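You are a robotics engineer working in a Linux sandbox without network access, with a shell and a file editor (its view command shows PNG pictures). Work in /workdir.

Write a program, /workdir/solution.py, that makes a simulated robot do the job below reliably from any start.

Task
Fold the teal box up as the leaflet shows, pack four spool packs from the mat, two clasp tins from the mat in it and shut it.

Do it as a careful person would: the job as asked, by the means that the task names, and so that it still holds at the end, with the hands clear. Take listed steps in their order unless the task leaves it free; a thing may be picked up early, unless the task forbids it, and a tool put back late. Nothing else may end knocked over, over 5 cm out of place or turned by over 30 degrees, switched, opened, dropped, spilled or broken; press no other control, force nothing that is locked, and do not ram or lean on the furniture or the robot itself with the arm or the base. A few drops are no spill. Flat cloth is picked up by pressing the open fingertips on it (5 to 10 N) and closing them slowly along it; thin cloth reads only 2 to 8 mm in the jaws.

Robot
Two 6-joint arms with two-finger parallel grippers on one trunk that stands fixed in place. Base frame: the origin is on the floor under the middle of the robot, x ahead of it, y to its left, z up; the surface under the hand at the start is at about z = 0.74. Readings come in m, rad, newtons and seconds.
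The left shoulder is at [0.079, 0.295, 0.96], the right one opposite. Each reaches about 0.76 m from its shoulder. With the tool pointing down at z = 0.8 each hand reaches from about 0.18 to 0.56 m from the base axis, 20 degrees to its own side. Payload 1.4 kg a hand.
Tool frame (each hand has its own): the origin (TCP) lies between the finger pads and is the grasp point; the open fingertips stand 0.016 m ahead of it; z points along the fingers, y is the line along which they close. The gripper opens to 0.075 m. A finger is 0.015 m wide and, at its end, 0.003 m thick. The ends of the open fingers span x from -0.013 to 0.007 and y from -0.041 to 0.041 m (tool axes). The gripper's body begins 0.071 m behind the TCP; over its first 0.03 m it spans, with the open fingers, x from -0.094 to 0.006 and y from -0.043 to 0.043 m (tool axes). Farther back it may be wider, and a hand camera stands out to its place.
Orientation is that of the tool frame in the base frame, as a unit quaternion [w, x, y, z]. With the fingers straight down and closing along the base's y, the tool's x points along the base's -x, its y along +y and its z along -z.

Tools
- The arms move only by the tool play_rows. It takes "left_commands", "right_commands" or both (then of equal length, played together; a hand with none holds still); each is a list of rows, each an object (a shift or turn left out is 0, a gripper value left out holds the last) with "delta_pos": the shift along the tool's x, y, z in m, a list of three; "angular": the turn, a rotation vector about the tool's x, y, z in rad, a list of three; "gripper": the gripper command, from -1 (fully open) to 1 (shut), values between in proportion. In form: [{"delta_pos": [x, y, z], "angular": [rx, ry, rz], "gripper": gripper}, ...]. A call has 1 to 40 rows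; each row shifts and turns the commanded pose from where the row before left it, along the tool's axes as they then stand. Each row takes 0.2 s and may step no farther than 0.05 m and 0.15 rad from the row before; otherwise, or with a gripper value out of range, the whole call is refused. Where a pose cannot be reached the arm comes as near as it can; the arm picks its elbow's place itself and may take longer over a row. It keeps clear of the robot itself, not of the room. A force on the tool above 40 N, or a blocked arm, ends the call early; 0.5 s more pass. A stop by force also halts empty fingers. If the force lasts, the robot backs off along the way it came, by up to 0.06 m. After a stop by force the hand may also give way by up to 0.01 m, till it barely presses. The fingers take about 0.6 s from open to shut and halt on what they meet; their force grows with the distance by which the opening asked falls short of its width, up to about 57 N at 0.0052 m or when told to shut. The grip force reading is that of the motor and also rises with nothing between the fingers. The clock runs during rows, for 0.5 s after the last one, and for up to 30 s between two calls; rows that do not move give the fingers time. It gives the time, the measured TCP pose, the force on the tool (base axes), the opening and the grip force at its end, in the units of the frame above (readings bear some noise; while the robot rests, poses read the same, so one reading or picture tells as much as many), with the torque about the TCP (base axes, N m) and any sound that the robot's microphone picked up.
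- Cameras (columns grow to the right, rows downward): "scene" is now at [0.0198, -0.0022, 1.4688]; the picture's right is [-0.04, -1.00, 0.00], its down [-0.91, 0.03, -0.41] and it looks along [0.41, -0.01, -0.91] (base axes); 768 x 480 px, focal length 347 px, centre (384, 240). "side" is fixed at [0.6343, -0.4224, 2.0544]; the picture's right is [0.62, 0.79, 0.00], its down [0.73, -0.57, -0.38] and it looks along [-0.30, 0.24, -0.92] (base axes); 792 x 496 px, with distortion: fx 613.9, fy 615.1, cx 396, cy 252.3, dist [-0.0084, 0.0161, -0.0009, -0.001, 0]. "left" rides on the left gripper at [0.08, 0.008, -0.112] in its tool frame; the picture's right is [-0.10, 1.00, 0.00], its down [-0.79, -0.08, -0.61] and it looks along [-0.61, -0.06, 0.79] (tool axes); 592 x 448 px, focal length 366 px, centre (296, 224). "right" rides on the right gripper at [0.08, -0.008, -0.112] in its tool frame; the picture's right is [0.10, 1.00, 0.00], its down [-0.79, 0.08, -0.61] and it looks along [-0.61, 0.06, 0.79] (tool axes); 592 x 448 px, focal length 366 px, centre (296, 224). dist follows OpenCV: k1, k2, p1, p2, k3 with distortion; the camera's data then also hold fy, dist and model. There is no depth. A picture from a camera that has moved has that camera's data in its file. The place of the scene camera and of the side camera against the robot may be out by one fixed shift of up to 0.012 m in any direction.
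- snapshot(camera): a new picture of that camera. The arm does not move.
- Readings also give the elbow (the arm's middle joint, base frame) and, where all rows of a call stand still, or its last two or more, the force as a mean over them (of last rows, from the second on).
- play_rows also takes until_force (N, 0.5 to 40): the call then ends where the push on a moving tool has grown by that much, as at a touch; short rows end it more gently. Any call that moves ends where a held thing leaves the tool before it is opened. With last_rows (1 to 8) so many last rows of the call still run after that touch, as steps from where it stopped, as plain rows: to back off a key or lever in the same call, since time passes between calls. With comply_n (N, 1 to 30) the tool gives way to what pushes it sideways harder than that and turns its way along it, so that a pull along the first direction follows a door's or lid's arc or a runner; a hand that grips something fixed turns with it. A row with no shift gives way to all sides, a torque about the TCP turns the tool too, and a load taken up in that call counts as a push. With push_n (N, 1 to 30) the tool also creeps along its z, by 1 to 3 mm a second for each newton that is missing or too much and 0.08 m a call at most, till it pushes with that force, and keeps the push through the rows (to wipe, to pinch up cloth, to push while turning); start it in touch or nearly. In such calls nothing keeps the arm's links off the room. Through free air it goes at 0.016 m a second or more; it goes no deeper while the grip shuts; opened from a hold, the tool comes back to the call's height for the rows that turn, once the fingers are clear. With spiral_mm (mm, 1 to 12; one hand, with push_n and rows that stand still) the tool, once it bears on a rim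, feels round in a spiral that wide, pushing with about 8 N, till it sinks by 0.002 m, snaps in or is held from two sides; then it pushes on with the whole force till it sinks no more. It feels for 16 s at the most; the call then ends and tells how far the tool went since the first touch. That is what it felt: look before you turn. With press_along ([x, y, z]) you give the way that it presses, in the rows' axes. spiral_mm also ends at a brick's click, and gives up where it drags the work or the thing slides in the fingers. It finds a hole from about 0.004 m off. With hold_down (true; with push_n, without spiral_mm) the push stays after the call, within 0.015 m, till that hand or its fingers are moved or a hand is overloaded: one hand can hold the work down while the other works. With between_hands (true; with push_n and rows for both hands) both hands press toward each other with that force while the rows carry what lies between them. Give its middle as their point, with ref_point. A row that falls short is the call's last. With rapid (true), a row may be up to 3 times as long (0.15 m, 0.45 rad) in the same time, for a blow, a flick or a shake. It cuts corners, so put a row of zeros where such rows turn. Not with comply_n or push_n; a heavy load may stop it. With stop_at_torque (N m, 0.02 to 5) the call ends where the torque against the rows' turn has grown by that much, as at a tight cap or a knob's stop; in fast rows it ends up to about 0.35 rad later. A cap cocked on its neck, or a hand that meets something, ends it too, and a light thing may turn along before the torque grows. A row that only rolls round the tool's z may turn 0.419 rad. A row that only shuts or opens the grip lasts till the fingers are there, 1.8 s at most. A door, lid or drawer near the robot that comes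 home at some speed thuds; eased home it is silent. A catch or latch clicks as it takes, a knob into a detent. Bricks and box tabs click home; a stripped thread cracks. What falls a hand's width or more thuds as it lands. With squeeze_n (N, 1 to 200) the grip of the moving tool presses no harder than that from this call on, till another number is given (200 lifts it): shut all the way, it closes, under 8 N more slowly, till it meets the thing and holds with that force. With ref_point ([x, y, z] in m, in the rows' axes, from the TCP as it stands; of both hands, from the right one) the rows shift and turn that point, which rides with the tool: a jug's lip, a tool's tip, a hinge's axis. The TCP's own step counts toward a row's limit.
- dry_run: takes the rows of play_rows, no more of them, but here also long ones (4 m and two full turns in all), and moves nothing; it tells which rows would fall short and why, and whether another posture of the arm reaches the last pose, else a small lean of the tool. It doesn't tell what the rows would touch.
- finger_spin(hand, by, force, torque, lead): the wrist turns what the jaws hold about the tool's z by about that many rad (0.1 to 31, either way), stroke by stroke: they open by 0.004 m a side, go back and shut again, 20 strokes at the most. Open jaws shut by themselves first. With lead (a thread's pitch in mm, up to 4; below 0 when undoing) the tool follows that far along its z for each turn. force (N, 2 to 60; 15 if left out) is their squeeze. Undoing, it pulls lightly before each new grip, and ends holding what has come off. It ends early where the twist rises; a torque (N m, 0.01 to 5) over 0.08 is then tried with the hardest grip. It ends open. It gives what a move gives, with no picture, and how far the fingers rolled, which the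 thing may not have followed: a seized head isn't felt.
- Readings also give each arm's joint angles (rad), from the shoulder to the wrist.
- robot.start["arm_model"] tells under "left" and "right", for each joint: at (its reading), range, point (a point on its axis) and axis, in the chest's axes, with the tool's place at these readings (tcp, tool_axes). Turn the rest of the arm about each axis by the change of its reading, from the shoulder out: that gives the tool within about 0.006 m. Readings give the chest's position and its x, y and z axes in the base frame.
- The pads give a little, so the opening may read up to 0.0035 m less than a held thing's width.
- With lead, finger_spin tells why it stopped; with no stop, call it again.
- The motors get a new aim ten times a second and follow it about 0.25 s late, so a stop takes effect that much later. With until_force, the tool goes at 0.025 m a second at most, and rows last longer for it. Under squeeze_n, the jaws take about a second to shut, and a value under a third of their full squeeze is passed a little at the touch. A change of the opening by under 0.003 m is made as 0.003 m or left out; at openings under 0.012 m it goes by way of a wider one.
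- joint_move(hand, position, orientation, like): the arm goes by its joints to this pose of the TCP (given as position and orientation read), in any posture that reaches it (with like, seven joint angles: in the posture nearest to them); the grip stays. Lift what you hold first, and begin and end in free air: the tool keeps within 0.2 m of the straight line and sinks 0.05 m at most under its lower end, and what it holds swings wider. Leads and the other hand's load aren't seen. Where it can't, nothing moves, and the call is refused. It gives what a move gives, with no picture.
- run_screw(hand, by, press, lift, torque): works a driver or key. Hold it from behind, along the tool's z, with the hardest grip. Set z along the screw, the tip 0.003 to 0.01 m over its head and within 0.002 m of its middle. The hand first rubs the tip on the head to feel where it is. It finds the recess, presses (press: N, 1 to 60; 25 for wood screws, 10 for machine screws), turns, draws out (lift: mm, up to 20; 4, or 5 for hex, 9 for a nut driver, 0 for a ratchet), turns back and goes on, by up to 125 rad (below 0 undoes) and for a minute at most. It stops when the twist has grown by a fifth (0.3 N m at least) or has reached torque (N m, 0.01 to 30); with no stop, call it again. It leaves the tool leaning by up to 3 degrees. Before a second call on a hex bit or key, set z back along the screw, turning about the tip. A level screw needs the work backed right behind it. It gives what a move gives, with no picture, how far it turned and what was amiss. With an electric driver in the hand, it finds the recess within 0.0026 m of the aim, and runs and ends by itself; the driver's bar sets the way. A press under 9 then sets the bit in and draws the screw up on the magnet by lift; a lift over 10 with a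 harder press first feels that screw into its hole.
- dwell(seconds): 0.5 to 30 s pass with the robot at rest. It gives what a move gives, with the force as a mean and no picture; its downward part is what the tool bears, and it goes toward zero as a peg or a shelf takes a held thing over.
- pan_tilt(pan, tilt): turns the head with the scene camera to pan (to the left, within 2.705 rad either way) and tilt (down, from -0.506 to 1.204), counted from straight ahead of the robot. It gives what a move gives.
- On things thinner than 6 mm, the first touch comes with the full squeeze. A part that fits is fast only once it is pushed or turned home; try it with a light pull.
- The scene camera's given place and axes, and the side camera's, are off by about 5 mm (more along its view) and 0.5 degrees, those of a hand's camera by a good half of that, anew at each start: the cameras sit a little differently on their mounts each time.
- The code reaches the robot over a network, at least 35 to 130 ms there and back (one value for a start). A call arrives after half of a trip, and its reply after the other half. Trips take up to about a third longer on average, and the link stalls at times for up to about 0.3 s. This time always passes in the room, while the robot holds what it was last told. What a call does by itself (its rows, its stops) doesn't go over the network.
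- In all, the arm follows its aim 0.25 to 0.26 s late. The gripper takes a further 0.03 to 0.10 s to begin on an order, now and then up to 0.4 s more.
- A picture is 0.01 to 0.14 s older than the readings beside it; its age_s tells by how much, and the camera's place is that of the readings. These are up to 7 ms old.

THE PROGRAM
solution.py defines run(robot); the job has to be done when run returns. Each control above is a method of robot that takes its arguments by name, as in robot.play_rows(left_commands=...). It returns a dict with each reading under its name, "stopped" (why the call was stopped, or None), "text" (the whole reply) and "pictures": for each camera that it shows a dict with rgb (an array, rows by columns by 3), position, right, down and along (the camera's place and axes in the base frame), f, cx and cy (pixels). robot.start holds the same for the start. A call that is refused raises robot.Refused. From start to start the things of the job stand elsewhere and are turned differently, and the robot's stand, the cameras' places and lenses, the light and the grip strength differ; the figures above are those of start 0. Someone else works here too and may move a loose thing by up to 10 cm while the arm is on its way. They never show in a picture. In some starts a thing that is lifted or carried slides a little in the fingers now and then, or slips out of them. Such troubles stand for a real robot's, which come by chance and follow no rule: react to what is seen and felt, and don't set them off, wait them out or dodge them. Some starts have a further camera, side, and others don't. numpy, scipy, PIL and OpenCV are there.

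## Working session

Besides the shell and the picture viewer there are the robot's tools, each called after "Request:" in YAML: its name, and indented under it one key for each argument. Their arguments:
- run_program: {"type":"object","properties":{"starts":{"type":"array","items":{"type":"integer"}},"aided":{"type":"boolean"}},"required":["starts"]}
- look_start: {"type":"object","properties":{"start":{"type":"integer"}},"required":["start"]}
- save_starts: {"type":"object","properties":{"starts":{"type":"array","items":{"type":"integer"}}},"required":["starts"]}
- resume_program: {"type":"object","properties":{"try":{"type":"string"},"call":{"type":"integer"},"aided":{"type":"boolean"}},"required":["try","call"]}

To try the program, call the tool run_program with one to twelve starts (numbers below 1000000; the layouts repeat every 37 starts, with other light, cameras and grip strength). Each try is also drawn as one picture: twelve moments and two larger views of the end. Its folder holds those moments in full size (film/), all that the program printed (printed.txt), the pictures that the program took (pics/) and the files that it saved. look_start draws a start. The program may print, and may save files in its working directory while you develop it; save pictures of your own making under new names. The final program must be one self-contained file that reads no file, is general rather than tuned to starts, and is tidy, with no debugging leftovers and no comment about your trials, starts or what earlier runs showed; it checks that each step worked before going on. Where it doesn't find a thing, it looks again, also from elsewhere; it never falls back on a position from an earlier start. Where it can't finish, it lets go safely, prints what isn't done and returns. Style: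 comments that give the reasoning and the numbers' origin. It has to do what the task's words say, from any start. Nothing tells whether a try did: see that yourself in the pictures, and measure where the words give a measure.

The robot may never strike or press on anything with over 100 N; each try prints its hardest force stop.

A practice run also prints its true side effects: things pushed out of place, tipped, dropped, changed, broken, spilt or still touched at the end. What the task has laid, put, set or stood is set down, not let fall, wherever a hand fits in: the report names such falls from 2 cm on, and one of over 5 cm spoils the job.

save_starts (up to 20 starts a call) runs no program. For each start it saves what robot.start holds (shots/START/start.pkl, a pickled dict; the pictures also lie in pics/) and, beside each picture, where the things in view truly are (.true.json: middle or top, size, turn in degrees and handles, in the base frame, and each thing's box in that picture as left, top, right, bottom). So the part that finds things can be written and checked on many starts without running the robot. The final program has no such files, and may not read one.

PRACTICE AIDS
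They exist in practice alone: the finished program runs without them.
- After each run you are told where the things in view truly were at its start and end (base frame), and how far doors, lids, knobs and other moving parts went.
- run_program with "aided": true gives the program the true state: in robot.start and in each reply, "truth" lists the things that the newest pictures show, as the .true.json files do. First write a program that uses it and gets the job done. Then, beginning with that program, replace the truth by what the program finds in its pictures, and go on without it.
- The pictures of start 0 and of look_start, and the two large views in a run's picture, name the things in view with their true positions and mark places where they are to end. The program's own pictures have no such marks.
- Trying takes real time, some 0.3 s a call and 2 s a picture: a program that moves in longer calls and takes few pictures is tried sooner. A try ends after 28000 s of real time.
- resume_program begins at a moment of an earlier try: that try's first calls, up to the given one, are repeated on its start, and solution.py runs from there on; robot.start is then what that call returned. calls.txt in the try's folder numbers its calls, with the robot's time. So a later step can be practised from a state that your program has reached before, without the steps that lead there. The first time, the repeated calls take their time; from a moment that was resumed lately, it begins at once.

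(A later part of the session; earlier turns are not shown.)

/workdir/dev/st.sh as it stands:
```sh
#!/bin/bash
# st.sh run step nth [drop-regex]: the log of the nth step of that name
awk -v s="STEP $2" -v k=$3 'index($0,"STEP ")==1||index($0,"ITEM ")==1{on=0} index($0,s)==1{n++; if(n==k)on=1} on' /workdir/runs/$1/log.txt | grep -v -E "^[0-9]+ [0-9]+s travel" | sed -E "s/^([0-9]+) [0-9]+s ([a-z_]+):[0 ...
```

```bash
cd /workdir; grep -E "STEP|LOOK|STAGE|PRINT" runs/107_start41/log.txt | sed -E 's/ (fW|nW|ffe|nfe|fbe|nbe|FW|wt|iw)=[0-9-]+//g' | cut -c1-200 | awk '/STAGE crease_lid/{on=1} on'
```

```text
STAGE crease_lid
STEP near wing m=2.24 s=1.15 r+1,0 ng=16
510 LOOK [397 -204 7] ng=6 | err [0 -1 0] ng=-2 | items 6 0 ov 0.97 7s/1944s
STEP near wing m=2.27 s=1.15 r+1,0 ng=22
521 LOOK [399 -203 7] ng=17 | err [0 -1 0] ng=-2 | items 6 0 ov 0.97 6s/1982s
STEP near wing m=2.26 s=1.15 r+1,0 ng=33
532 LOOK [400 -201 7] ng=31 | err [-1 -1 -0] | items 6 0 ov 0.97 6s/2020s
STEP carry m=5.11 s=1.15 r+1,0 [318 -215 16] 
541 LOOK [320 -215 16] ng=31 | err [-1 -1 -0] | items 6 0 ov 0.96 10s/2058s
STEP far wing m=2.83 s=1.08 r-1,-12 fg=16
552 LOOK [317 -217 16] fg=25 ng=31 | err [-1 -1 -1] fg=5 | items 6 0 ov 0.96 7s/2096s
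STEP far wing m=4.00 s=1.15 r-1,0 fg=89
563 LOOK [328 -218 17] fg=90 ng=32 | err [-1 -1 -0] fg=2 | items 6 0 ov 0.96 6s/2141s
STEP near wing m=2.41 s=0.68 r+1,30 ng=89
574 LOOK [319 -219 16] fg=92 ng=82 | err [-0 -2 0] fg=4 ng=-5 | items 6 0 ov 0.96 6s/2188s
STEP near wing m=1.37 s=0.73 r+1,15 ng=90
584 LOOK [311 -217 15] fg=92 ng=86 | err [-2 -1 1] fg=4 ng=-4 | items 6 0 ov 0.96 6s/2223s
STEP flap m=2.57 s=1.09 r+1,0 fl=16
595 LOOK [307 -211 16] fl=14 fg=92 ng=86 | err [-2 -2 0] fl=-5 fg=4 ng=-4 | items 6 0 ov 0.96 7s/2255s
STEP flap m=2.47 s=1.12 r+1,0 fl=30
606 LOOK [303 -207 16] fl=21 fg=92 ng=86 | err [-2 -2 -0] fl=-11 fg=4 ng=-4 | items 6 0 ov 0.96 6s/2289s
STEP flap m=6.02 s=1.15 r+1,0 fl=66
617 LOOK [306 -203 16] fl=13 fg=94 ng=84 | err [-2 -2 0] fl=-47 fg=6 ng=-6 | items 6 0 ov 0.96 6s/2331s
STEP flap m=2.47 s=0.82 r+1,0 fl=29
628 LOOK [308 -210 16] fl=12 fg=94 ng=84 | err [-1 -2 1] fl=-48 fg=6 ng=-6 | items 6 0 ov 0.96 7s/2367s
STEP carry m=5.83 s=1.15 r+1,0 [348 -190 8] 
637 LOOK [347 -190 9] fl=10 fg=93 ng=85 | err [-1 -1 0] fl=-50 fg=5 ng=-5 | items 6 0 ov 0.96 10s/2403s
STEP flap m=4.01 s=0.82 r+1,0 fl=26
648 LOOK [347 -197 9] fl=9 fg=93 ng=85 | err [-1 -1 1] fl=-51 fg=5 ng=-5 | items 6 0 ov 0.96 7s/2437s
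STEP carry m=5.86 s=1.15 r+1,0 [363 -240 0] 
657 LOOK [362 -243 1] fl=9 fg=94 ng=84 | err [-1 -1 1] fl=-51 fg=6 ng=-6 | items 6 0 ov 0.96 10s/2473s
STEP flap m=2.51 s=1.12 r+1,0 fl=25
668 LOOK [362 -250 2] fl=10 fg=93 ng=84 | err [-1 -1 0] fl=-50 fg=6 ng=-6 | items 6 0 ov 0.96 7s/2514s
STEP flap m=2.52 s=0.82 r+1,0 fl=26
679 LOOK [361 -256 2] fl=11 fg=93 ng=85 | err [-1 -2 0] fl=-49 fg=5 ng=-5 | items 6 0 ov 0.96 7s/2550s
STEP carry m=2.06 s=1.15 r+1,0 [393 -290 0] 
688 LOOK [391 -288 1] fl=14 fg=94 ng=84 | err [-1 -1 0] fl=-46 fg=6 ng=-6 | items 6 0 ov 0.96 6s/2579s
STEP flap m=4.79 s=0.82 r+1,0 fl=30
699 LOOK [390 -294 1] fl=16 fg=94 ng=83 | err [-1 -2 1] fl=-44 fg=6 ng=-6 | items 6 0 ov 0.96 6s/2610s
STEP carry m=4.06 s=1.15 r-1,0 [468 -90 -32] 
708 LOOK [473 -87 -32] fl=58 fg=91 ng=87 | err [1 1 -1] fl=-2 fg=3 ng=-3 | items 6 0 ov 0.96 9s/2653s
STAGE raise_back
STEP carry m=4.06 s=1.15 r-1,0 [438 -140 0] 
717 LOOK [437 -142 -0] fl=61 fg=89 ng=89 | err [0 0 0] fl=2 | items 6 0 ov 0.96 8s/2694s
STEP back wall m=1.85 s=1.08 r+1,22/l+1,0 BW=35 fl=61
734 LOOK [438 -144 0] BW=33 fl=61 fg=89 ng=89 | err [0 -1 -0] fl=2 | items 6 0 ov 0.96 16s/2776s
STAGE pack
749 LOOK [438 -144 0] BW=34 fl=60 fg=89 ng=89 | err [-0 -0 -0] fl=2 | items 6 0 ov 0.93 11s/2827s
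763 LOOK [438 -144 0] BW=34 fl=60 fg=89 ng=89 | err [-0 -0 -0] fl=2 | items 5 1 ov 0.96 11s/2872s
777 LOOK [435 -143 1] BW=33 fl=60 fg=89 ng=89 | err [0 -1 -1] fl=2 | items 5 1 ov 0.96 10s/2922s
791 LOOK [435 -144 1] BW=33 fl=61 fg=89 ng=89 | err [1 -1 -0] BW=-2 fl=3 | items 4 2 ov 0.97 10s/2963s
PRINT spool pack: the spool pack seems to have been moved
800 LOOK [435 -143 1] BW=33 fl=61 fg=89 ng=89 | err [1 -1 -0] BW=-2 fl=3 | items 3 3 ov 0.97 6s/2981s
814 LOOK [437 -143 1] BW=33 fl=61 fg=89 ng=89 | err [0 -0 0] BW=-2 fl=2 | items 3 3 ov 0.97 12s/3024s
828 LOOK [437 -142 1] BW=32 fl=61 fg=89 ng=89 | err [1 -0 0] BW=-2 fl=3 | items 2 4 ov 0.97 9s/3077s
842 LOOK [437 -143 1] BW=32 fl=61 fg=89 ng=89 | err [1 -0 0] BW=-2 fl=3 | items 1 5 ov 0.97 10s/3119s
STAGE shut
STEP lid m=0.72 s=0.67 r+1,32/l-1,13 BW=89 lid=92 fl=87
878 LOOK [436 -140 -1] BW=51 lid=49 fl=45 fg=89 ng=89 | err [-0 -0 -1] BW=3 lid=-3 | items 0 6 ov 0.94 23s/3293s
STEP lid m=0.74 s=0.69 r+1,32/l-1,13 BW=89 lid=92 fl=87
914 LOOK [438 -72 3] BW=45 lid=53 fl=86 fg=89 ng=89 | err [-0 1 -1] fl=11 | items 0 6 ov 0.95 19s/3423s
STEP lid m=0.79 s=0.74 r+1,32/l-1,13 BW=89 lid=92 fl=87
PRINT lid: the wings do not go in
938 LOOK [438 -72 3] BW=35 lid=50 fl=76 fg=89 ng=89 | err [0 1 -1] BW=-10 lid=3 | items 0 6 ov 0.96 15s/3516s
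STEP carry m=5.30 s=1.15 r-1,0 [453 -65 -16] 
947 LOOK [456 -67 -16] BW=36 lid=47 fl=78 fg=89 ng=89 | err [1 -0 -2] fl=3 | items 0 6 ov 0.96 8s/3566s
STEP lid m=1.05 s=0.96 r+1,32/l-1,13 BW=89 lid=92 fl=87
PRINT lid: the wings do not go in
970 LOOK [456 -67 -16] BW=38 lid=46 fl=79 fg=89 ng=89 | err [1 -1 -2] fl=4 fg=2 | items 0 6 ov 0.96 15s/3642s
STEP lid m=1.05 s=0.66 r+1,32/l-1,13 BW=89 lid=92 fl=87
PRINT lid: the wings do not go in
993 LOOK [458 -76 -23] BW=12 lid=80 fl=88 fg=89 ng=89 | err [3 -9 -8] BW=-25 lid=33 fl=13 fg=2 | items 0 6 ov 0.93 12s/3711s
STEP lid m=1.08 s=0.61 r+1,32/l-1,25 BW=89 lid=92 fl=87
PRINT lid: the wings do not go in
1017 LOOK [456 -67 -16] BW=36 lid=40 fl=69 fg=89 ng=89 | err [1 0 -1] fg=2 | items 0 6 ov 0.96 15s/3781s
STEP carry m=5.44 s=1.15 r-1,0 [408 -90 -24] 
1026 LOOK [410 -91 -23] BW=34 lid=43 fl=68 fg=89 ng=89 | err [-1 -0 -1] BW=-3 lid=4 fg=2 | items 0 6 ov 0.96 9s/3821s
STEP lid m=0.99 s=0.64 r+1,32/l-1,13 BW=89 lid=92 fl=87
PRINT lid: the wings do not go in
1049 LOOK [411 -92 -24] BW=27 lid=60 fl=72 fg=89 ng=89 | err [-1 -1 -1] BW=-10 lid=12 fl=-3 fg=2 | items 0 6 ov 0.95 15s/3900s
PRINT Not done: time cap.
STEPS nW2 fW4 fW5 d fW19 fW88 c nW3 nW5 nW16 nW29 c nW81 fW92 nW88 c nbe92 nfe88 fbe91 c ffe90 c wt21 FW-1 c FW53 c iw97 t t t ng6 ng17 ng31 c fg25 fg90 ng82 ng86 fl14 fl21 fl13 fl12 c fl9 c fl10 fl11
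```

```bash
cd /workdir; cat dev/sim.py; cat dev/lib.py; cat dev/simall.sh
```

```text
# planner check: ideal arms, a box that does what each step expects
import sys,os
os.environ['OMP_NUM_THREADS']=os.environ['OPENBLAS_NUM_THREADS']='1'
exec(open('/workdir/dev/lib.py').read()); exec(compile(open('/workdir/src/p9_main.py').read(),'p9_main.py','exec'))
cv2.setNumThreads(1)
class Fake:
    class Refused(Exception): pass
    def __init__(s,n): s.start=pickle.load(open(f'/workdir/shots/{n}/start.pkl','rb'))
S={}
def play(self,steps,carrying=False,**o):
    n=max(map(len,steps.values())); S['rows']+=n; S['calls']+=(n+39)//40
    for k in range(n):
        for side,own in steps.items(): self.arms[side].row(*own[min(k,len(own)-1)])
        if k%3==0 or k==n-1:
            d=apart(*(arm_balls(s,a.q_sent,a.gap) for s,a in self.arms.items())); S['arms']=min(S['arms'],d)
            S['slack']=min(S['slack'],*(joint_slack(self.arms[s].q_wanted) for s in steps))
    for side in steps:
        a=self.arms[side]; a.q=a.q_wanted.copy(); a.opening=a.gap
        if o.get('squeeze_n')==20 and a.gap==0: S['held']=S['kind'].width-0.001
        if S.get('held'):
            if a.gap==0: a.opening=S['held']
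            else: S['held']=0
    if S['step'] in('inner wall','tabs'): self.heard+='click'
Rig.play=play; Rig.sync=lambda s,side:None; Arm.links=lambda s:s.q
Bench.find_items=lambda s,v:None; arrived=lambda b,v,p,l:l; Bench.box_shift=lambda s:0; Bench.picture=lambda s,c:None; Bench.hand_view=lambda s,*a:None
real_pin=pinpoint
def look(s,expected=None):
    before,s.box=s.box,{k:np.float64(v) for k,v in {**s.box,**(expected or {})}.items()}; s.park([before])
Bench.look=look
def travel(s,side,q,gap=None,states=(),wanted=0.02,f=Bench.travel):
    swing=s.rig.swing
    def spy(routes,gap=None):
        arm=s.arms[side]; card=cKDTree(frame_of(s.box).place(box_points(s.box))); last=arm.q_wanted; m=1
        for q in routes[side]:
            for b in np.linspace(last,q,12):
                c,r=hand_in_space(arm.tips_at(b)._replace(gap=max(arm.gap,gap or 0))); m=min(m,(np.minimum(s.room(c),card.query(c)[0])-r).min())
            last=q
        S['free']=min(S['free'],m); swing(routes,gap)
    s.rig.swing=spy; f(s,side,q,gap,states,wanted); s.rig.swing=swing
Bench.travel=travel
def fresh(name): S.update(step=name,arms=1,slack=1,free=1,t=time.process_time())
def report(text):
    bad=S['arms']<0.003 or S['slack']<0.0 or S['free']<0.004
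    S['log'].append(f"{'!!' if bad else '  '} {text} arms {S['arms']*1e3:.0f} slack {S['slack']:.2f} free {S['free']*1e3:.0f} plan {S['t']-S['t0']:.1f}s run {time.process_time()-S['t']:.1f}s"); S['t0']=time.process_time()
real_perform=perform
def perform(bench,step,choice,wary):
    fresh(step.name); r=real_perform(bench,step,choice,wary); b=bench.box; S['n'][step.name in('carry','drag')]+=1
    if step.name not in('carry','drag'): S['worst']=min(S['worst'],(round(float(choice.margin),2),step.name))
    report(f"{step.name:14s} m={choice.margin:.2f} s={choice.score:.2f} {'/'.join(f'{c[0]}{w.flip:+d},{w.lean}' for c,w in zip(choice.cast,choice.ways))} box({b['x']*1e3:.0f} {b['y']*1e3:.0f} {b['yaw']:.0f})"); return r
real_move=move_item
def move_item(bench,t,wary):
    global pinpoint
    fresh('item'); S['kind']=t.start.item.kind; pinpoint=lambda v,item,w:(item,1)
    try: real_move(bench,t,wary)
    finally: pinpoint=real_pin
    bench.items.remove(t.start.item); S['n'][2]+=t.end.item.foot!=BOARD
    if t.end.item.foot!=BOARD: bench.items.append(t.end.item)
    report(f"{t.start.item.kind.name} {t.side} lean {t.lean} s={t.score:.2f} m={t.start.margin:.2f}/{t.end.margin:.2f} ({t.start.item.x*1e3:.0f} {t.start.item.y*1e3:.0f})->({t.end.item.x*1e3:.0f} {t.end.item.y*1e3:.0f}){' relay' if t.end.item.foot!=BOARD else ''}")
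def setup(n):
    S.update(rows=0,calls=0,log=[],n=[0,0,0],worst=(9,''),t0=time.process_time()); fresh('')
    b=Bench(Fake(n)); T=things(n); g=lambda k:[t for t in T if t['name']==k]; t=g('teal box')[0]
    for a in b.arms.values(): a.errors=USUAL_ERRORS.copy()
    b.box={**dict.fromkeys(HINGED,0),'x':t['centre'][0],'y':t['centre'][1],'yaw':t['yaw']%360-180}
    F=pickle.load(open('/workdir/dev/furniture.pkl','rb'))[n]; b.edge,b.leaflet=F[:2]
    m=true_mat(T); b.mat=Item(DARK_MAT,*m['centre'][:2],m['yaw'],0)
    b.items=[Item(k,*t['centre'][:2],t['yaw']%180,MAT) for k,_ in ORDER for t in g(k.name)]
    b.rig.swing({side:[PARKED[side]] for side in SIDES}); return b
def go(n):
    b=setup(n); res='ok'; t0=time.process_time()
    try:
        for st in STAGES[2:]: st(b)
    except (GiveUp,Setback) as e: res='FAIL '+str(e)
    open(f'/tmp/w/sim{n}.txt','w').write('\n'.join(S['log'])+'\n')
    print(n,res,'edge %.3f'%b.edge,'steps,slides,relays',S['n'],'worst',S['worst'],'bad',sum(l[0]=='!' for l in S['log']),'rows',S['rows'],'cpu %.0f'%(time.process_time()-t0),flush=True)
if __name__=='__main__':
    for n in sys.argv[1:]: go(int(n))
import glob,json,pickle,time,sys,os
for f in sorted(glob.glob('/workdir/src/p[0-8]*.py')): exec(compile(open(f).read(),f,'exec'))
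np.set_printoptions(precision=3,suppress=True,linewidth=200)
def load(f):
    c=json.load(open(f[:-4]+'.json')); c['rgb']=cv2.imread(f)[...,::-1].copy(); return c
def overlay(v,state,z=2):
    im=v.part(v.rgb)[...,::-1].copy(); d=v.draw(box_faces(state)); k=v.part(v.known)
    m=(d-v.part(v.teal))*k; e=np.dstack([128-m*127,128-abs(m)*127,128+m*127])*(0.5+0.5*k[...,None])
    return cv2.resize(np.hstack([im,e.astype(np.uint8)]),None,fx=z,fy=z,interpolation=cv2.INTER_NEAREST)
def montage(ims,cols,name='a'):
    h=max(i.shape[0] for i in ims); w=max(i.shape[1] for i in ims); ims=[np.pad(i,((0,h-i.shape[0]),(0,w-i.shape[1]),(0,0))) for i in ims]
    while len(ims)%cols: ims.append(ims[0]*0)
    cv2.imwrite(f'/workdir/view/{name}.png',np.vstack([np.hstack(ims[i:i+cols]) for i in range(0,len(ims),cols)]))
fmt=lambda s:' '.join(f"{k}={v*1000:.1f}" if k in 'xy' else f"{''.join(w[:2] for w in k.split())}={v:.1f}" for k,v in s.items())
def things(n):
    th={}
    for f in glob.glob(f'/workdir/shots/{n}/pics/*.true.json'):
        for t in json.load(open(f))['things']: th[t['name'],tuple(t.get('centre',t.get('top',[])))]=t
    return list(th.values())
def true_mat(T):
    m=[t for t in T if t['name']=='mat']
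    if m: return m[0]
    P=np.array([t['centre'][:2] for t in T if t['name'] in('spool pack','clasp tin')]); d=np.linalg.svd(P-P.mean(0))[2][0]
    return {'centre':list(P.mean(0)),'yaw':bearing(d)+90,'size':[0.176,0.27]}
#!/bin/bash
cd /workdir; python3 dev/sim.py $(seq 0 2 36) > /tmp/w/simA.txt 2>&1 &
python3 dev/sim.py $(seq 1 2 36) > /tmp/w/simB.txt 2>&1; wait
```

```bash
cd /workdir; W=170 dev/st.sh 107_start41 "lid" 1 "fW|nW|ffe|nfe|fbe|nbe|FW|wt|iw"; W=170 dev/st.sh 107_start41 "lid" 2 "fW|nW|ffe|nfe|fbe|nbe|FW|wt|iw"
```

```text
STEP lid m=0.72 s=0.67 r+1,32/l-1,13 BW=89 lid=92 fl=87
846 pin L(-44 -7 42) e(-4 -4 1) g0.0/45 F(0 -1 4) [427 -143 0] BW=34 fl=58 fg=88 ng=90
847 pin lag86/23 L(-45 -11 34) e(-5 -8 5) g0.0/44 F(0 -1 12) [427 -143 0] BW=34 fl=58 fg=88 ng=90
850 R(-9 -262 96) e(1 0 -0) g0.0/45 F(5 -7 -0) [427 -143 0] BW=34 fl=59 fg=88 ng=90
851 R(-15 -7 152) e(-5 5 1) g0.0/45 F(0 -2 6) [427 -143 0] BW=34 lid=40 fl=59 fg=88 ng=90
852 L(-36 148 87) e(4 1 -2) g0.0/45 F(7 -6 -3) [427 -143 0] BW=34 lid=40 fl=59 fg=88 ng=90
855 R(-14 6 126) e(-4 5 -0) g0.0/45 F(0 -2 6) [427 -143 0] BW=90 lid=53 fl=59 fg=88 ng=90
856 L(-1 75 176) e(-1 -1 0) g49.1/0 F(-9 12 -5) [427 -143 0] BW=90 lid=53 fl=59 fg=88 ng=90
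857 L(-3 62 136) e(-3 5 -5) g49.3/0 F(-10 12 -2) [427 -143 0] BW=90 lid=55 fl=63 fg=88 ng=90
858 L(-2 64 127) e(-3 9 -3) g36.3/1 F(10 -11 3) [427 -143 0] BW=90 lid=60 fl=65 fg=88 ng=90
859 R(-11 -92 36) e(-1 0 0) g0.0/44 F(-1 -2 4) [427 -143 0] BW=90 lid=60 fl=66 fg=88 ng=90
860 L(-1 65 112) e(-3 13 -11) g33.4/0 F(9 -7 1) R(-10 -90 36) e(0 1 1) g0.0/45 F(0 -2 4) [427 -144 0] BW=89 lid=67 fl=77 fg=88 ng=90
861 L(0 60 105) e(-2 12 -13) g30.8/1 F(8 -3 -1) R(-9 -92 36) e(1 -1 1) g0.0/44 F(2 -5 3) [427 -144 0] BW=87 lid=71 fl=97 fg=88 ng=90
862 L(0 54 103) e(-2 6 -7) g27.7/1 F(2 3 4) R(-9 -92 36) e(1 -1 0) g0.0/45 F(-0 -4 4) [427 -144 0] BW=87 lid=69 fl=113 fg=88 ng=90
863 L(0 51 102) e(-2 -2 4) g27.7/1 F(1 2 5) R(-9 -92 36) e(1 -1 0) g0.0/45 F(-1 -4 3) [427 -144 0] BW=87 lid=69 fl=117 fg=88 ng=90
864 L(1 55 93) e(-2 -6 10) g24.2/2 F(-0 1 5) R(-9 -92 36) e(1 -1 1) g0.0/44 F(1 -4 3) [427 -144 0] BW=87 lid=73 fl=118 fg=88 ng=90
865 L(-0 61 79) e(-2 -7 7) g22.0/4 F(-7 8 3) R(-9 -92 35) e(1 -1 0) g0.0/45 F(0 -1 4) [427 -144 0] BW=87 lid=80 fl=112 fg=88 ng=90
866 L(1 83 71) e(-1 -3 -1) g47.3/0 F(-8 8 1) R(-10 -89 36) e(0 2 0) g0.0/44 F(2 -3 4) [427 -143 0] BW=90 lid=80 fl=63 fg=88 ng=90
867 L(1 86 65) e(-1 -1 1) g47.3/0 F(-0 -0 5) R(-10 -88 36) e(-0 3 0) g0.0/44 F(-1 -2 4) [427 -142 0] BW=90 lid=80 fl=54 fg=88 ng=90
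868 L(1 85 60) e(-1 -2 5) g47.3/0 F(-1 2 6) R(-10 -88 36) e(0 3 0) g0.0/44 F(-1 -4 4) [427 -142 0] BW=90 lid=80 fl=37 fg=88 ng=90
869 L(0 86 56) e(-1 -2 8) g47.3/0 F(1 0 11) R(-10 -88 36) e(0 3 0) g0.0/44 F(-1 -3 3) [427 -142 0] BW=90 lid=80 fl=28 fg=88 ng=90
870 lag65/16 L(-0 85 55) e(-1 -2 8) g47.3/0 F(-1 3 13) R(-10 -88 36) e(0 3 0) g0.0/44 F(-0 -3 4) [427 -142 0] BW=90 lid=80 fl=24 fg=88 ng=90
871 lag65/16 L(0 85 55) e(-1 -2 8) g47.3/0 F(-1 3 15) [427 -142 0] BW=90 lid=80 fl=24 fg=88 ng=90
872 L(2 88 85) e(1 1 -2) g47.3/0 F(1 -0 -5) [427 -140 0] BW=90 lid=78 fl=43 fg=88 ng=90
873 R(-11 -124 118) e(-1 1 -2) g0.0/44 F(1 3 -6) [427 -140 0] BW=90 lid=77 fl=43 fg=88 ng=90
878 LOOK [436 -140 -1] BW=51 lid=49 fl=45 fg=89 ng=89 | err [-0 -0 -1] BW=3 lid=-3 
   est []
   true [('s', 41, -59, 3, 0, 0), ('s', -40, -59, 3, 0, 0), ('s', -47, -4, 3, -4, 0), ('s', 42, -8, 3, 1, 0), ('c', -41, 40, 3, 71, 0), ('c', 40, 47, 3, -49, 0)]
STEP lid m=0.74 s=0.69 r+1,32/l-1,13 BW=89 lid=92 fl=87
882 pin L(-44 -6 43) e(-4 -3 2) g0.0/40 F(0 -1 4) [427 -140 0] BW=49 lid=51 fl=46 fg=88 ng=90
883 pin lag85/23 L(-44 -9 33) e(-4 -6 4) g0.0/40 F(1 -1 12) [427 -140 0] BW=49 lid=51 fl=46 fg=88 ng=90
886 R(-10 -65 195) e(0 0 -0) g0.0/45 F(4 -2 3) [427 -140 0] BW=49 lid=55 fl=46 fg=88 ng=90
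887 R(12 -31 164) e(22 -19 13) g0.0/44 F(-1 -9 10) [432 -128 5] BW=49 lid=60 fl=46 fg=88 ng=90
888 L(-38 149 87) e(2 2 -2) g0.0/40 F(7 -5 -4) [427 -101 6] BW=49 lid=59 fl=46 fg=88 ng=89
891 R(-11 2 131) e(-1 2 4) g0.0/44 F(-0 -4 7) [426 -75 4] BW=64 lid=59 fl=46 fg=88 ng=89
892 L(0 118 166) e(0 42 -9) g49.1/0 F(-10 18 -5) [428 -73 3] BW=62 lid=60 fl=75 fg=88 ng=89
893 L(3 86 135) e(3 30 -5) g49.1/0 F(2 2 4) [429 -73 3] BW=62 lid=60 fl=134 fg=88 ng=89
894 L(5 74 131) e(7 28 1) g35.2/0 F(12 -7 6) [429 -73 3] BW=62 lid=60 fl=140 fg=88 ng=89
895 R(-10 -91 36) e(0 1 1) g0.0/45 F(-1 -2 4) [429 -73 3] BW=45 lid=53 fl=75 fg=88 ng=89
896 L(-7 50 110) e(-3 5 -11) g32.6/0 F(9 -9 -0) R(-10 -89 36) e(0 3 1) g0.0/45 F(-1 -2 4) [429 -73 3] BW=45 lid=53 fl=75 fg=88 ng=89
897 L(-5 46 111) e(-4 -2 -6) g29.5/0 F(9 -7 -2) R(-9 -87 37) e(1 4 2) g0.0/44 F(-0 -2 4) [429 -73 3] BW=45 lid=53 fl=75 fg=88 ng=89
898 L(1 51 107) e(-1 -5 1) g29.5/0 F(2 -2 4) R(-9 -83 38) e(1 8 2) g0.0/44 F(-0 -1 4) [429 -73 3] BW=45 lid=53 fl=75 fg=88 ng=89
899 L(-2 54 97) e(-4 -8 5) g29.5/0 F(1 -1 4) R(-8 -83 38) e(2 9 3) g0.0/44 F(0 -1 4) [429 -73 3] BW=45 lid=53 fl=75 fg=88 ng=89
900 L(-3 59 86) e(-6 -9 6) g26.4/0 F(0 -1 4) R(-8 -83 38) e(2 9 3) g0.0/44 F(-0 -1 4) [429 -73 3] BW=45 lid=53 fl=75 fg=88 ng=89
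901 L(-1 63 78) e(-5 -10 7) g23.5/0 F(-5 4 1) R(-8 -82 38) e(2 9 3) g0.0/44 F(-2 -1 3) [429 -73 3] BW=45 lid=53 fl=75 fg=88 ng=89
902 L(0 94 66) e(-4 4 -6) g47.3/0 F(-9 10 -0) R(-8 -83 38) e(2 8 3) g0.0/44 F(-0 -0 4) [429 -73 3] BW=45 lid=53 fl=75 fg=88 ng=89
903 L(-1 92 59) e(-5 6 -8) g47.3/0 F(-9 9 -0) R(-8 -81 39) e(2 10 3) g0.0/45 F(1 -1 3) [429 -73 3] BW=45 lid=53 fl=75 fg=88 ng=89
904 L(0 91 52) e(-5 7 -7) g47.3/0 F(1 0 4) R(-9 -80 38) e(1 11 3) g0.0/44 F(-0 -1 4) [429 -73 3] BW=45 lid=53 fl=75 fg=88 ng=89
905 L(-1 95 41) e(-6 12 -15) g47.3/0 F(-0 3 2) R(-9 -80 38) e(1 11 3) g0.0/44 F(-1 -1 5) [429 -73 3] BW=45 lid=53 fl=75 fg=88 ng=89
906 L(-13 107 29) e(-19 27 -30) g47.3/0 F(-5 6 2) R(-9 -80 38) e(1 11 3) g0.0/45 F(-1 -1 3) [429 -73 3] BW=45 lid=53 fl=75 fg=88 ng=89
907 L(-14 106 28) e(-19 26 -30) g47.3/0 F(-6 7 1) [429 -73 3] BW=45 lid=53 fl=75 fg=88 ng=89
908 L(9 86 94) e(4 6 -5) g47.3/0 F(0 1 -5) [429 -73 3] BW=45 lid=53 fl=75 fg=88 ng=89
909 R(-12 -125 118) e(-2 1 -2) g0.0/45 F(0 3 -6) [429 -73 3] BW=45 lid=53 fl=75 fg=88 ng=89
914 LOOK [438 -72 3] BW=45 lid=53 fl=86 fg=89 ng=89 | err [-0 1 -1] fl=11 
   est []
   true [('s', 40, -52, 3, -1, 0), ('s', -42, -55, 3, -4, 0), ('s', -49, -9, 3, -4, 0), ('s', 43, -7, 3, -1, 0), ('c', -41, 38, 3, 71, 0), ('c', 40, 46, 3, -49, 0)]
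```

```bash
cd /workdir; for s in 0 38 39 42 45 48 56 61; do echo "== $s"; W=170 dev/st.sh 107_start$s "lid" 1 "fW|nW|ffe|nfe|fbe|nbe|FW|wt|iw|fg|ng" | grep -E "R\(.*L\(|L\(.*R\(|STEP" | sed -E 's/ R\(.*\] / /' | head -9; done
```

```text
== 0
STEP lid m=1.60 s=1.09 r+1,22/l-1,13 BW=89 lid=92 fl=87
633 L(-3 65 112) e(-6 14 -11) g33.1/0 F(7 -6 1) BW=89 lid=67 fl=75
634 L(2 59 107) e(-3 12 -11) g30.2/0 F(6 -3 -1) BW=86 lid=70 fl=95
635 L(2 52 108) e(-2 4 -2) g27.4/1 F(0 2 6) BW=86 lid=69 fl=112
636 L(3 53 100) e(0 -1 5) g27.5/1 F(1 2 6) BW=86 lid=71 fl=114
637 L(2 56 92) e(1 -5 10) g25.0/3 F(1 1 5) BW=87 lid=75 fl=114
638 L(3 61 79) e(2 -6 9) g22.6/3 F(-1 3 -3) BW=87 lid=81 fl=108
639 L(2 79 73) e(3 -7 3) g47.2/1 F(-6 7 1) BW=88 lid=84 fl=93
640 L(-5 89 59) e(-4 -1 -3) g47.2/0 F(0 -1 3) BW=88 lid=84 fl=90
== 38
STEP lid m=1.35 s=1.05 r+1,22/l-1,13 BW=89 lid=92 fl=87
740 L(-2 62 112) e(-3 9 -8) g33.7/1 F(8 -6 1) BW=89 lid=66 fl=77
741 L(-1 57 109) e(-4 6 -7) g30.7/1 F(7 -4 -1) BW=87 lid=69 fl=95
742 L(1 55 105) e(-2 2 -1) g27.7/1 F(-1 3 5) BW=86 lid=69 fl=106
743 L(2 57 94) e(-0 -0 1) g27.7/2 F(0 2 5) BW=86 lid=73 fl=108
744 L(2 60 87) e(1 -2 5) g25.1/3 F(1 3 5) BW=86 lid=77 fl=108
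745 L(2 64 76) e(1 -2 2) g22.8/3 F(0 3 -4) BW=87 lid=77 fl=98
746 L(1 78 76) e(1 -6 2) g47.2/1 F(-8 7 -0) BW=87 lid=83 fl=92
747 L(-2 84 65) e(-2 -4 0) g47.2/0 F(-3 1 4) BW=87 lid=83 fl=91
== 39
STEP lid m=1.72 s=1.11 r+1,22/l-1,13 BW=89 lid=92 fl=87
832 L(-2 64 111) e(-4 11 -10) g33.0/0 F(8 -6 0) BW=90 lid=68 fl=73
833 L(-1 58 106) e(-4 9 -10) g30.2/1 F(6 -3 0) BW=86 lid=72 fl=92
834 L(2 56 104) e(-2 6 -4) g27.6/2 F(0 2 5) BW=86 lid=71 fl=104
835 L(2 57 94) e(-1 3 -1) g27.3/1 F(0 2 5) BW=87 lid=74 fl=107
836 L(1 58 90) e(-1 -2 5) g27.6/1 F(-0 2 5) BW=87 lid=76 fl=107
837 L(1 62 76) e(0 -3 1) g22.6/4 F(-1 4 -4) BW=87 lid=83 fl=102
838 L(3 76 77) e(3 -7 1) g47.5/1 F(-6 5 1) BW=87 lid=84 fl=92
839 L(-3 85 65) e(-2 -3 -1) g47.5/0 F(3 -4 1) BW=87 lid=84 fl=90
== 42
STEP lid m=1.30 s=1.03 r+1,22/l-1,13 BW=89 lid=92 fl=87
671 L(-3 63 111) e(-5 12 -10) g32.8/0 F(8 -6 1) BW=89 lid=68 fl=75
672 L(-2 58 106) e(-5 10 -10) g30.2/1 F(6 -3 1) BW=86 lid=72 fl=94
673 L(1 55 104) e(-3 6 -4) g27.4/1 F(-0 3 6) BW=86 lid=70 fl=110
674 L(2 56 96) e(-2 2 0) g27.4/0 F(0 2 5) BW=86 lid=74 fl=112
675 L(2 58 89) e(-1 -2 5) g24.5/1 F(1 1 5) BW=86 lid=77 fl=114
676 L(3 61 78) e(2 -3 4) g22.3/4 F(-1 4 -4) BW=87 lid=82 fl=108
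677 L(2 75 77) e(2 -8 3) g47.2/0 F(-7 7 2) BW=87 lid=83 fl=92
678 L(-1 87 65) e(0 -1 1) g47.2/1 F(4 -4 3) BW=88 lid=83 fl=92
== 45
STEP lid m=1.19 s=0.78 r+1,22/l-1,25 BW=89 lid=92 fl=87
679 L(-3 64 111) e(-4 11 -12) g32.6/0 F(7 -7 1) BW=89 lid=68 fl=74
680 L(-1 58 106) e(-4 8 -12) g29.8/0 F(6 -5 -1) BW=86 lid=71 fl=96
681 L(-1 54 106) e(-5 3 -4) g27.1/2 F(1 3 5) BW=86 lid=70 fl=110
682 L(-1 54 100) e(-5 -2 3) g26.9/1 F(-1 2 5) BW=86 lid=72 fl=114
683 L(1 57 91) e(-4 -5 8) g25.4/2 F(1 1 6) BW=86 lid=76 fl=114
684 L(2 65 75) e(-2 -3 2) g23.3/3 F(-0 3 0) BW=87 lid=83 fl=101
685 L(4 82 74) e(1 -3 -0) g47.3/0 F(-7 8 2) BW=87 lid=83 fl=93
686 L(-1 90 62) e(-2 3 -3) g47.3/1 F(-1 2 4) BW=88 lid=83 fl=91
== 48
STEP lid m=1.28 s=0.83 r+1,22/l-1,25 BW=89 lid=92 fl=87
808 L(-3 66 109) e(-5 14 -13) g32.5/0 F(9 -6 0) BW=89 lid=68 fl=74
809 L(-2 59 104) e(-6 12 -14) g29.7/1 F(9 -3 -0) BW=87 lid=72 fl=96
810 L(3 55 106) e(-1 7 -5) g27.0/1 F(0 2 5) BW=86 lid=72 fl=108
811 L(4 58 97) e(1 5 -1) g27.0/0 F(1 2 6) BW=86 lid=75 fl=109
812 L(4 59 89) e(3 2 4) g27.0/0 F(2 2 4) BW=86 lid=78 fl=108
813 L(5 62 80) e(6 0 5) g22.0/4 F(-1 5 -2) BW=87 lid=78 fl=104
814 L(-2 72 78) e(2 -8 3) g47.0/1 F(-9 7 1) BW=87 lid=78 fl=92
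815 L(-7 86 61) e(-4 -1 -3) g47.0/0 F(0 -2 4) BW=89 lid=78 fl=91
== 56
STEP lid m=1.38 s=1.06 r+1,22/l-1,13 BW=89 lid=92 fl=87
749 L(-3 64 111) e(-5 9 -9) g32.9/0 F(9 -6 1) BW=89 lid=68 fl=73
750 L(-1 59 106) e(-4 8 -9) g30.1/1 F(7 -4 -0) BW=87 lid=71 fl=91
751 L(2 54 108) e(-2 3 2) g27.4/1 F(0 2 6) BW=86 lid=68 fl=106
752 L(2 57 95) e(-1 1 2) g27.4/2 F(1 3 4) BW=87 lid=73 fl=107
753 L(2 60 87) e(0 -1 6) g27.4/1 F(-0 2 5) BW=87 lid=76 fl=104
754 L(3 63 75) e(2 -2 3) g22.3/3 F(0 3 -4) BW=87 lid=83 fl=101
755 L(1 74 76) e(1 -9 3) g47.1/0 F(-6 7 2) BW=87 lid=83 fl=92
756 L(-5 90 62) e(-4 1 -1) g46.9/1 F(-0 -1 4) BW=87 lid=83 fl=90
== 61
STEP lid m=1.35 s=1.00 r+1,22/l-1,3 BW=89 lid=92 fl=87
760 L(-2 62 113) e(-3 8 -7) g33.1/1 F(8 -7 1) BW=89 lid=65 fl=76
761 L(-2 57 106) e(-4 6 -8) g30.4/1 F(7 -4 -0) BW=87 lid=69 fl=93
762 L(-1 55 106) e(-4 2 0) g27.4/1 F(2 3 6) BW=86 lid=69 fl=104
763 L(1 58 94) e(-2 0 2) g27.4/1 F(0 3 5) BW=86 lid=74 fl=105
764 L(2 60 85) e(-1 -3 4) g27.4/1 F(-0 3 5) BW=86 lid=77 fl=104
765 L(2 65 74) e(-0 -1 1) g22.0/1 F(-1 4 -4) BW=87 lid=77 fl=93
766 L(4 78 76) e(3 -5 1) g47.5/0 F(-7 7 2) BW=87 lid=82 fl=92
767 L(3 84 69) e(3 -3 3) g47.5/0 F(2 -3 3) BW=87 lid=82 fl=92
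```

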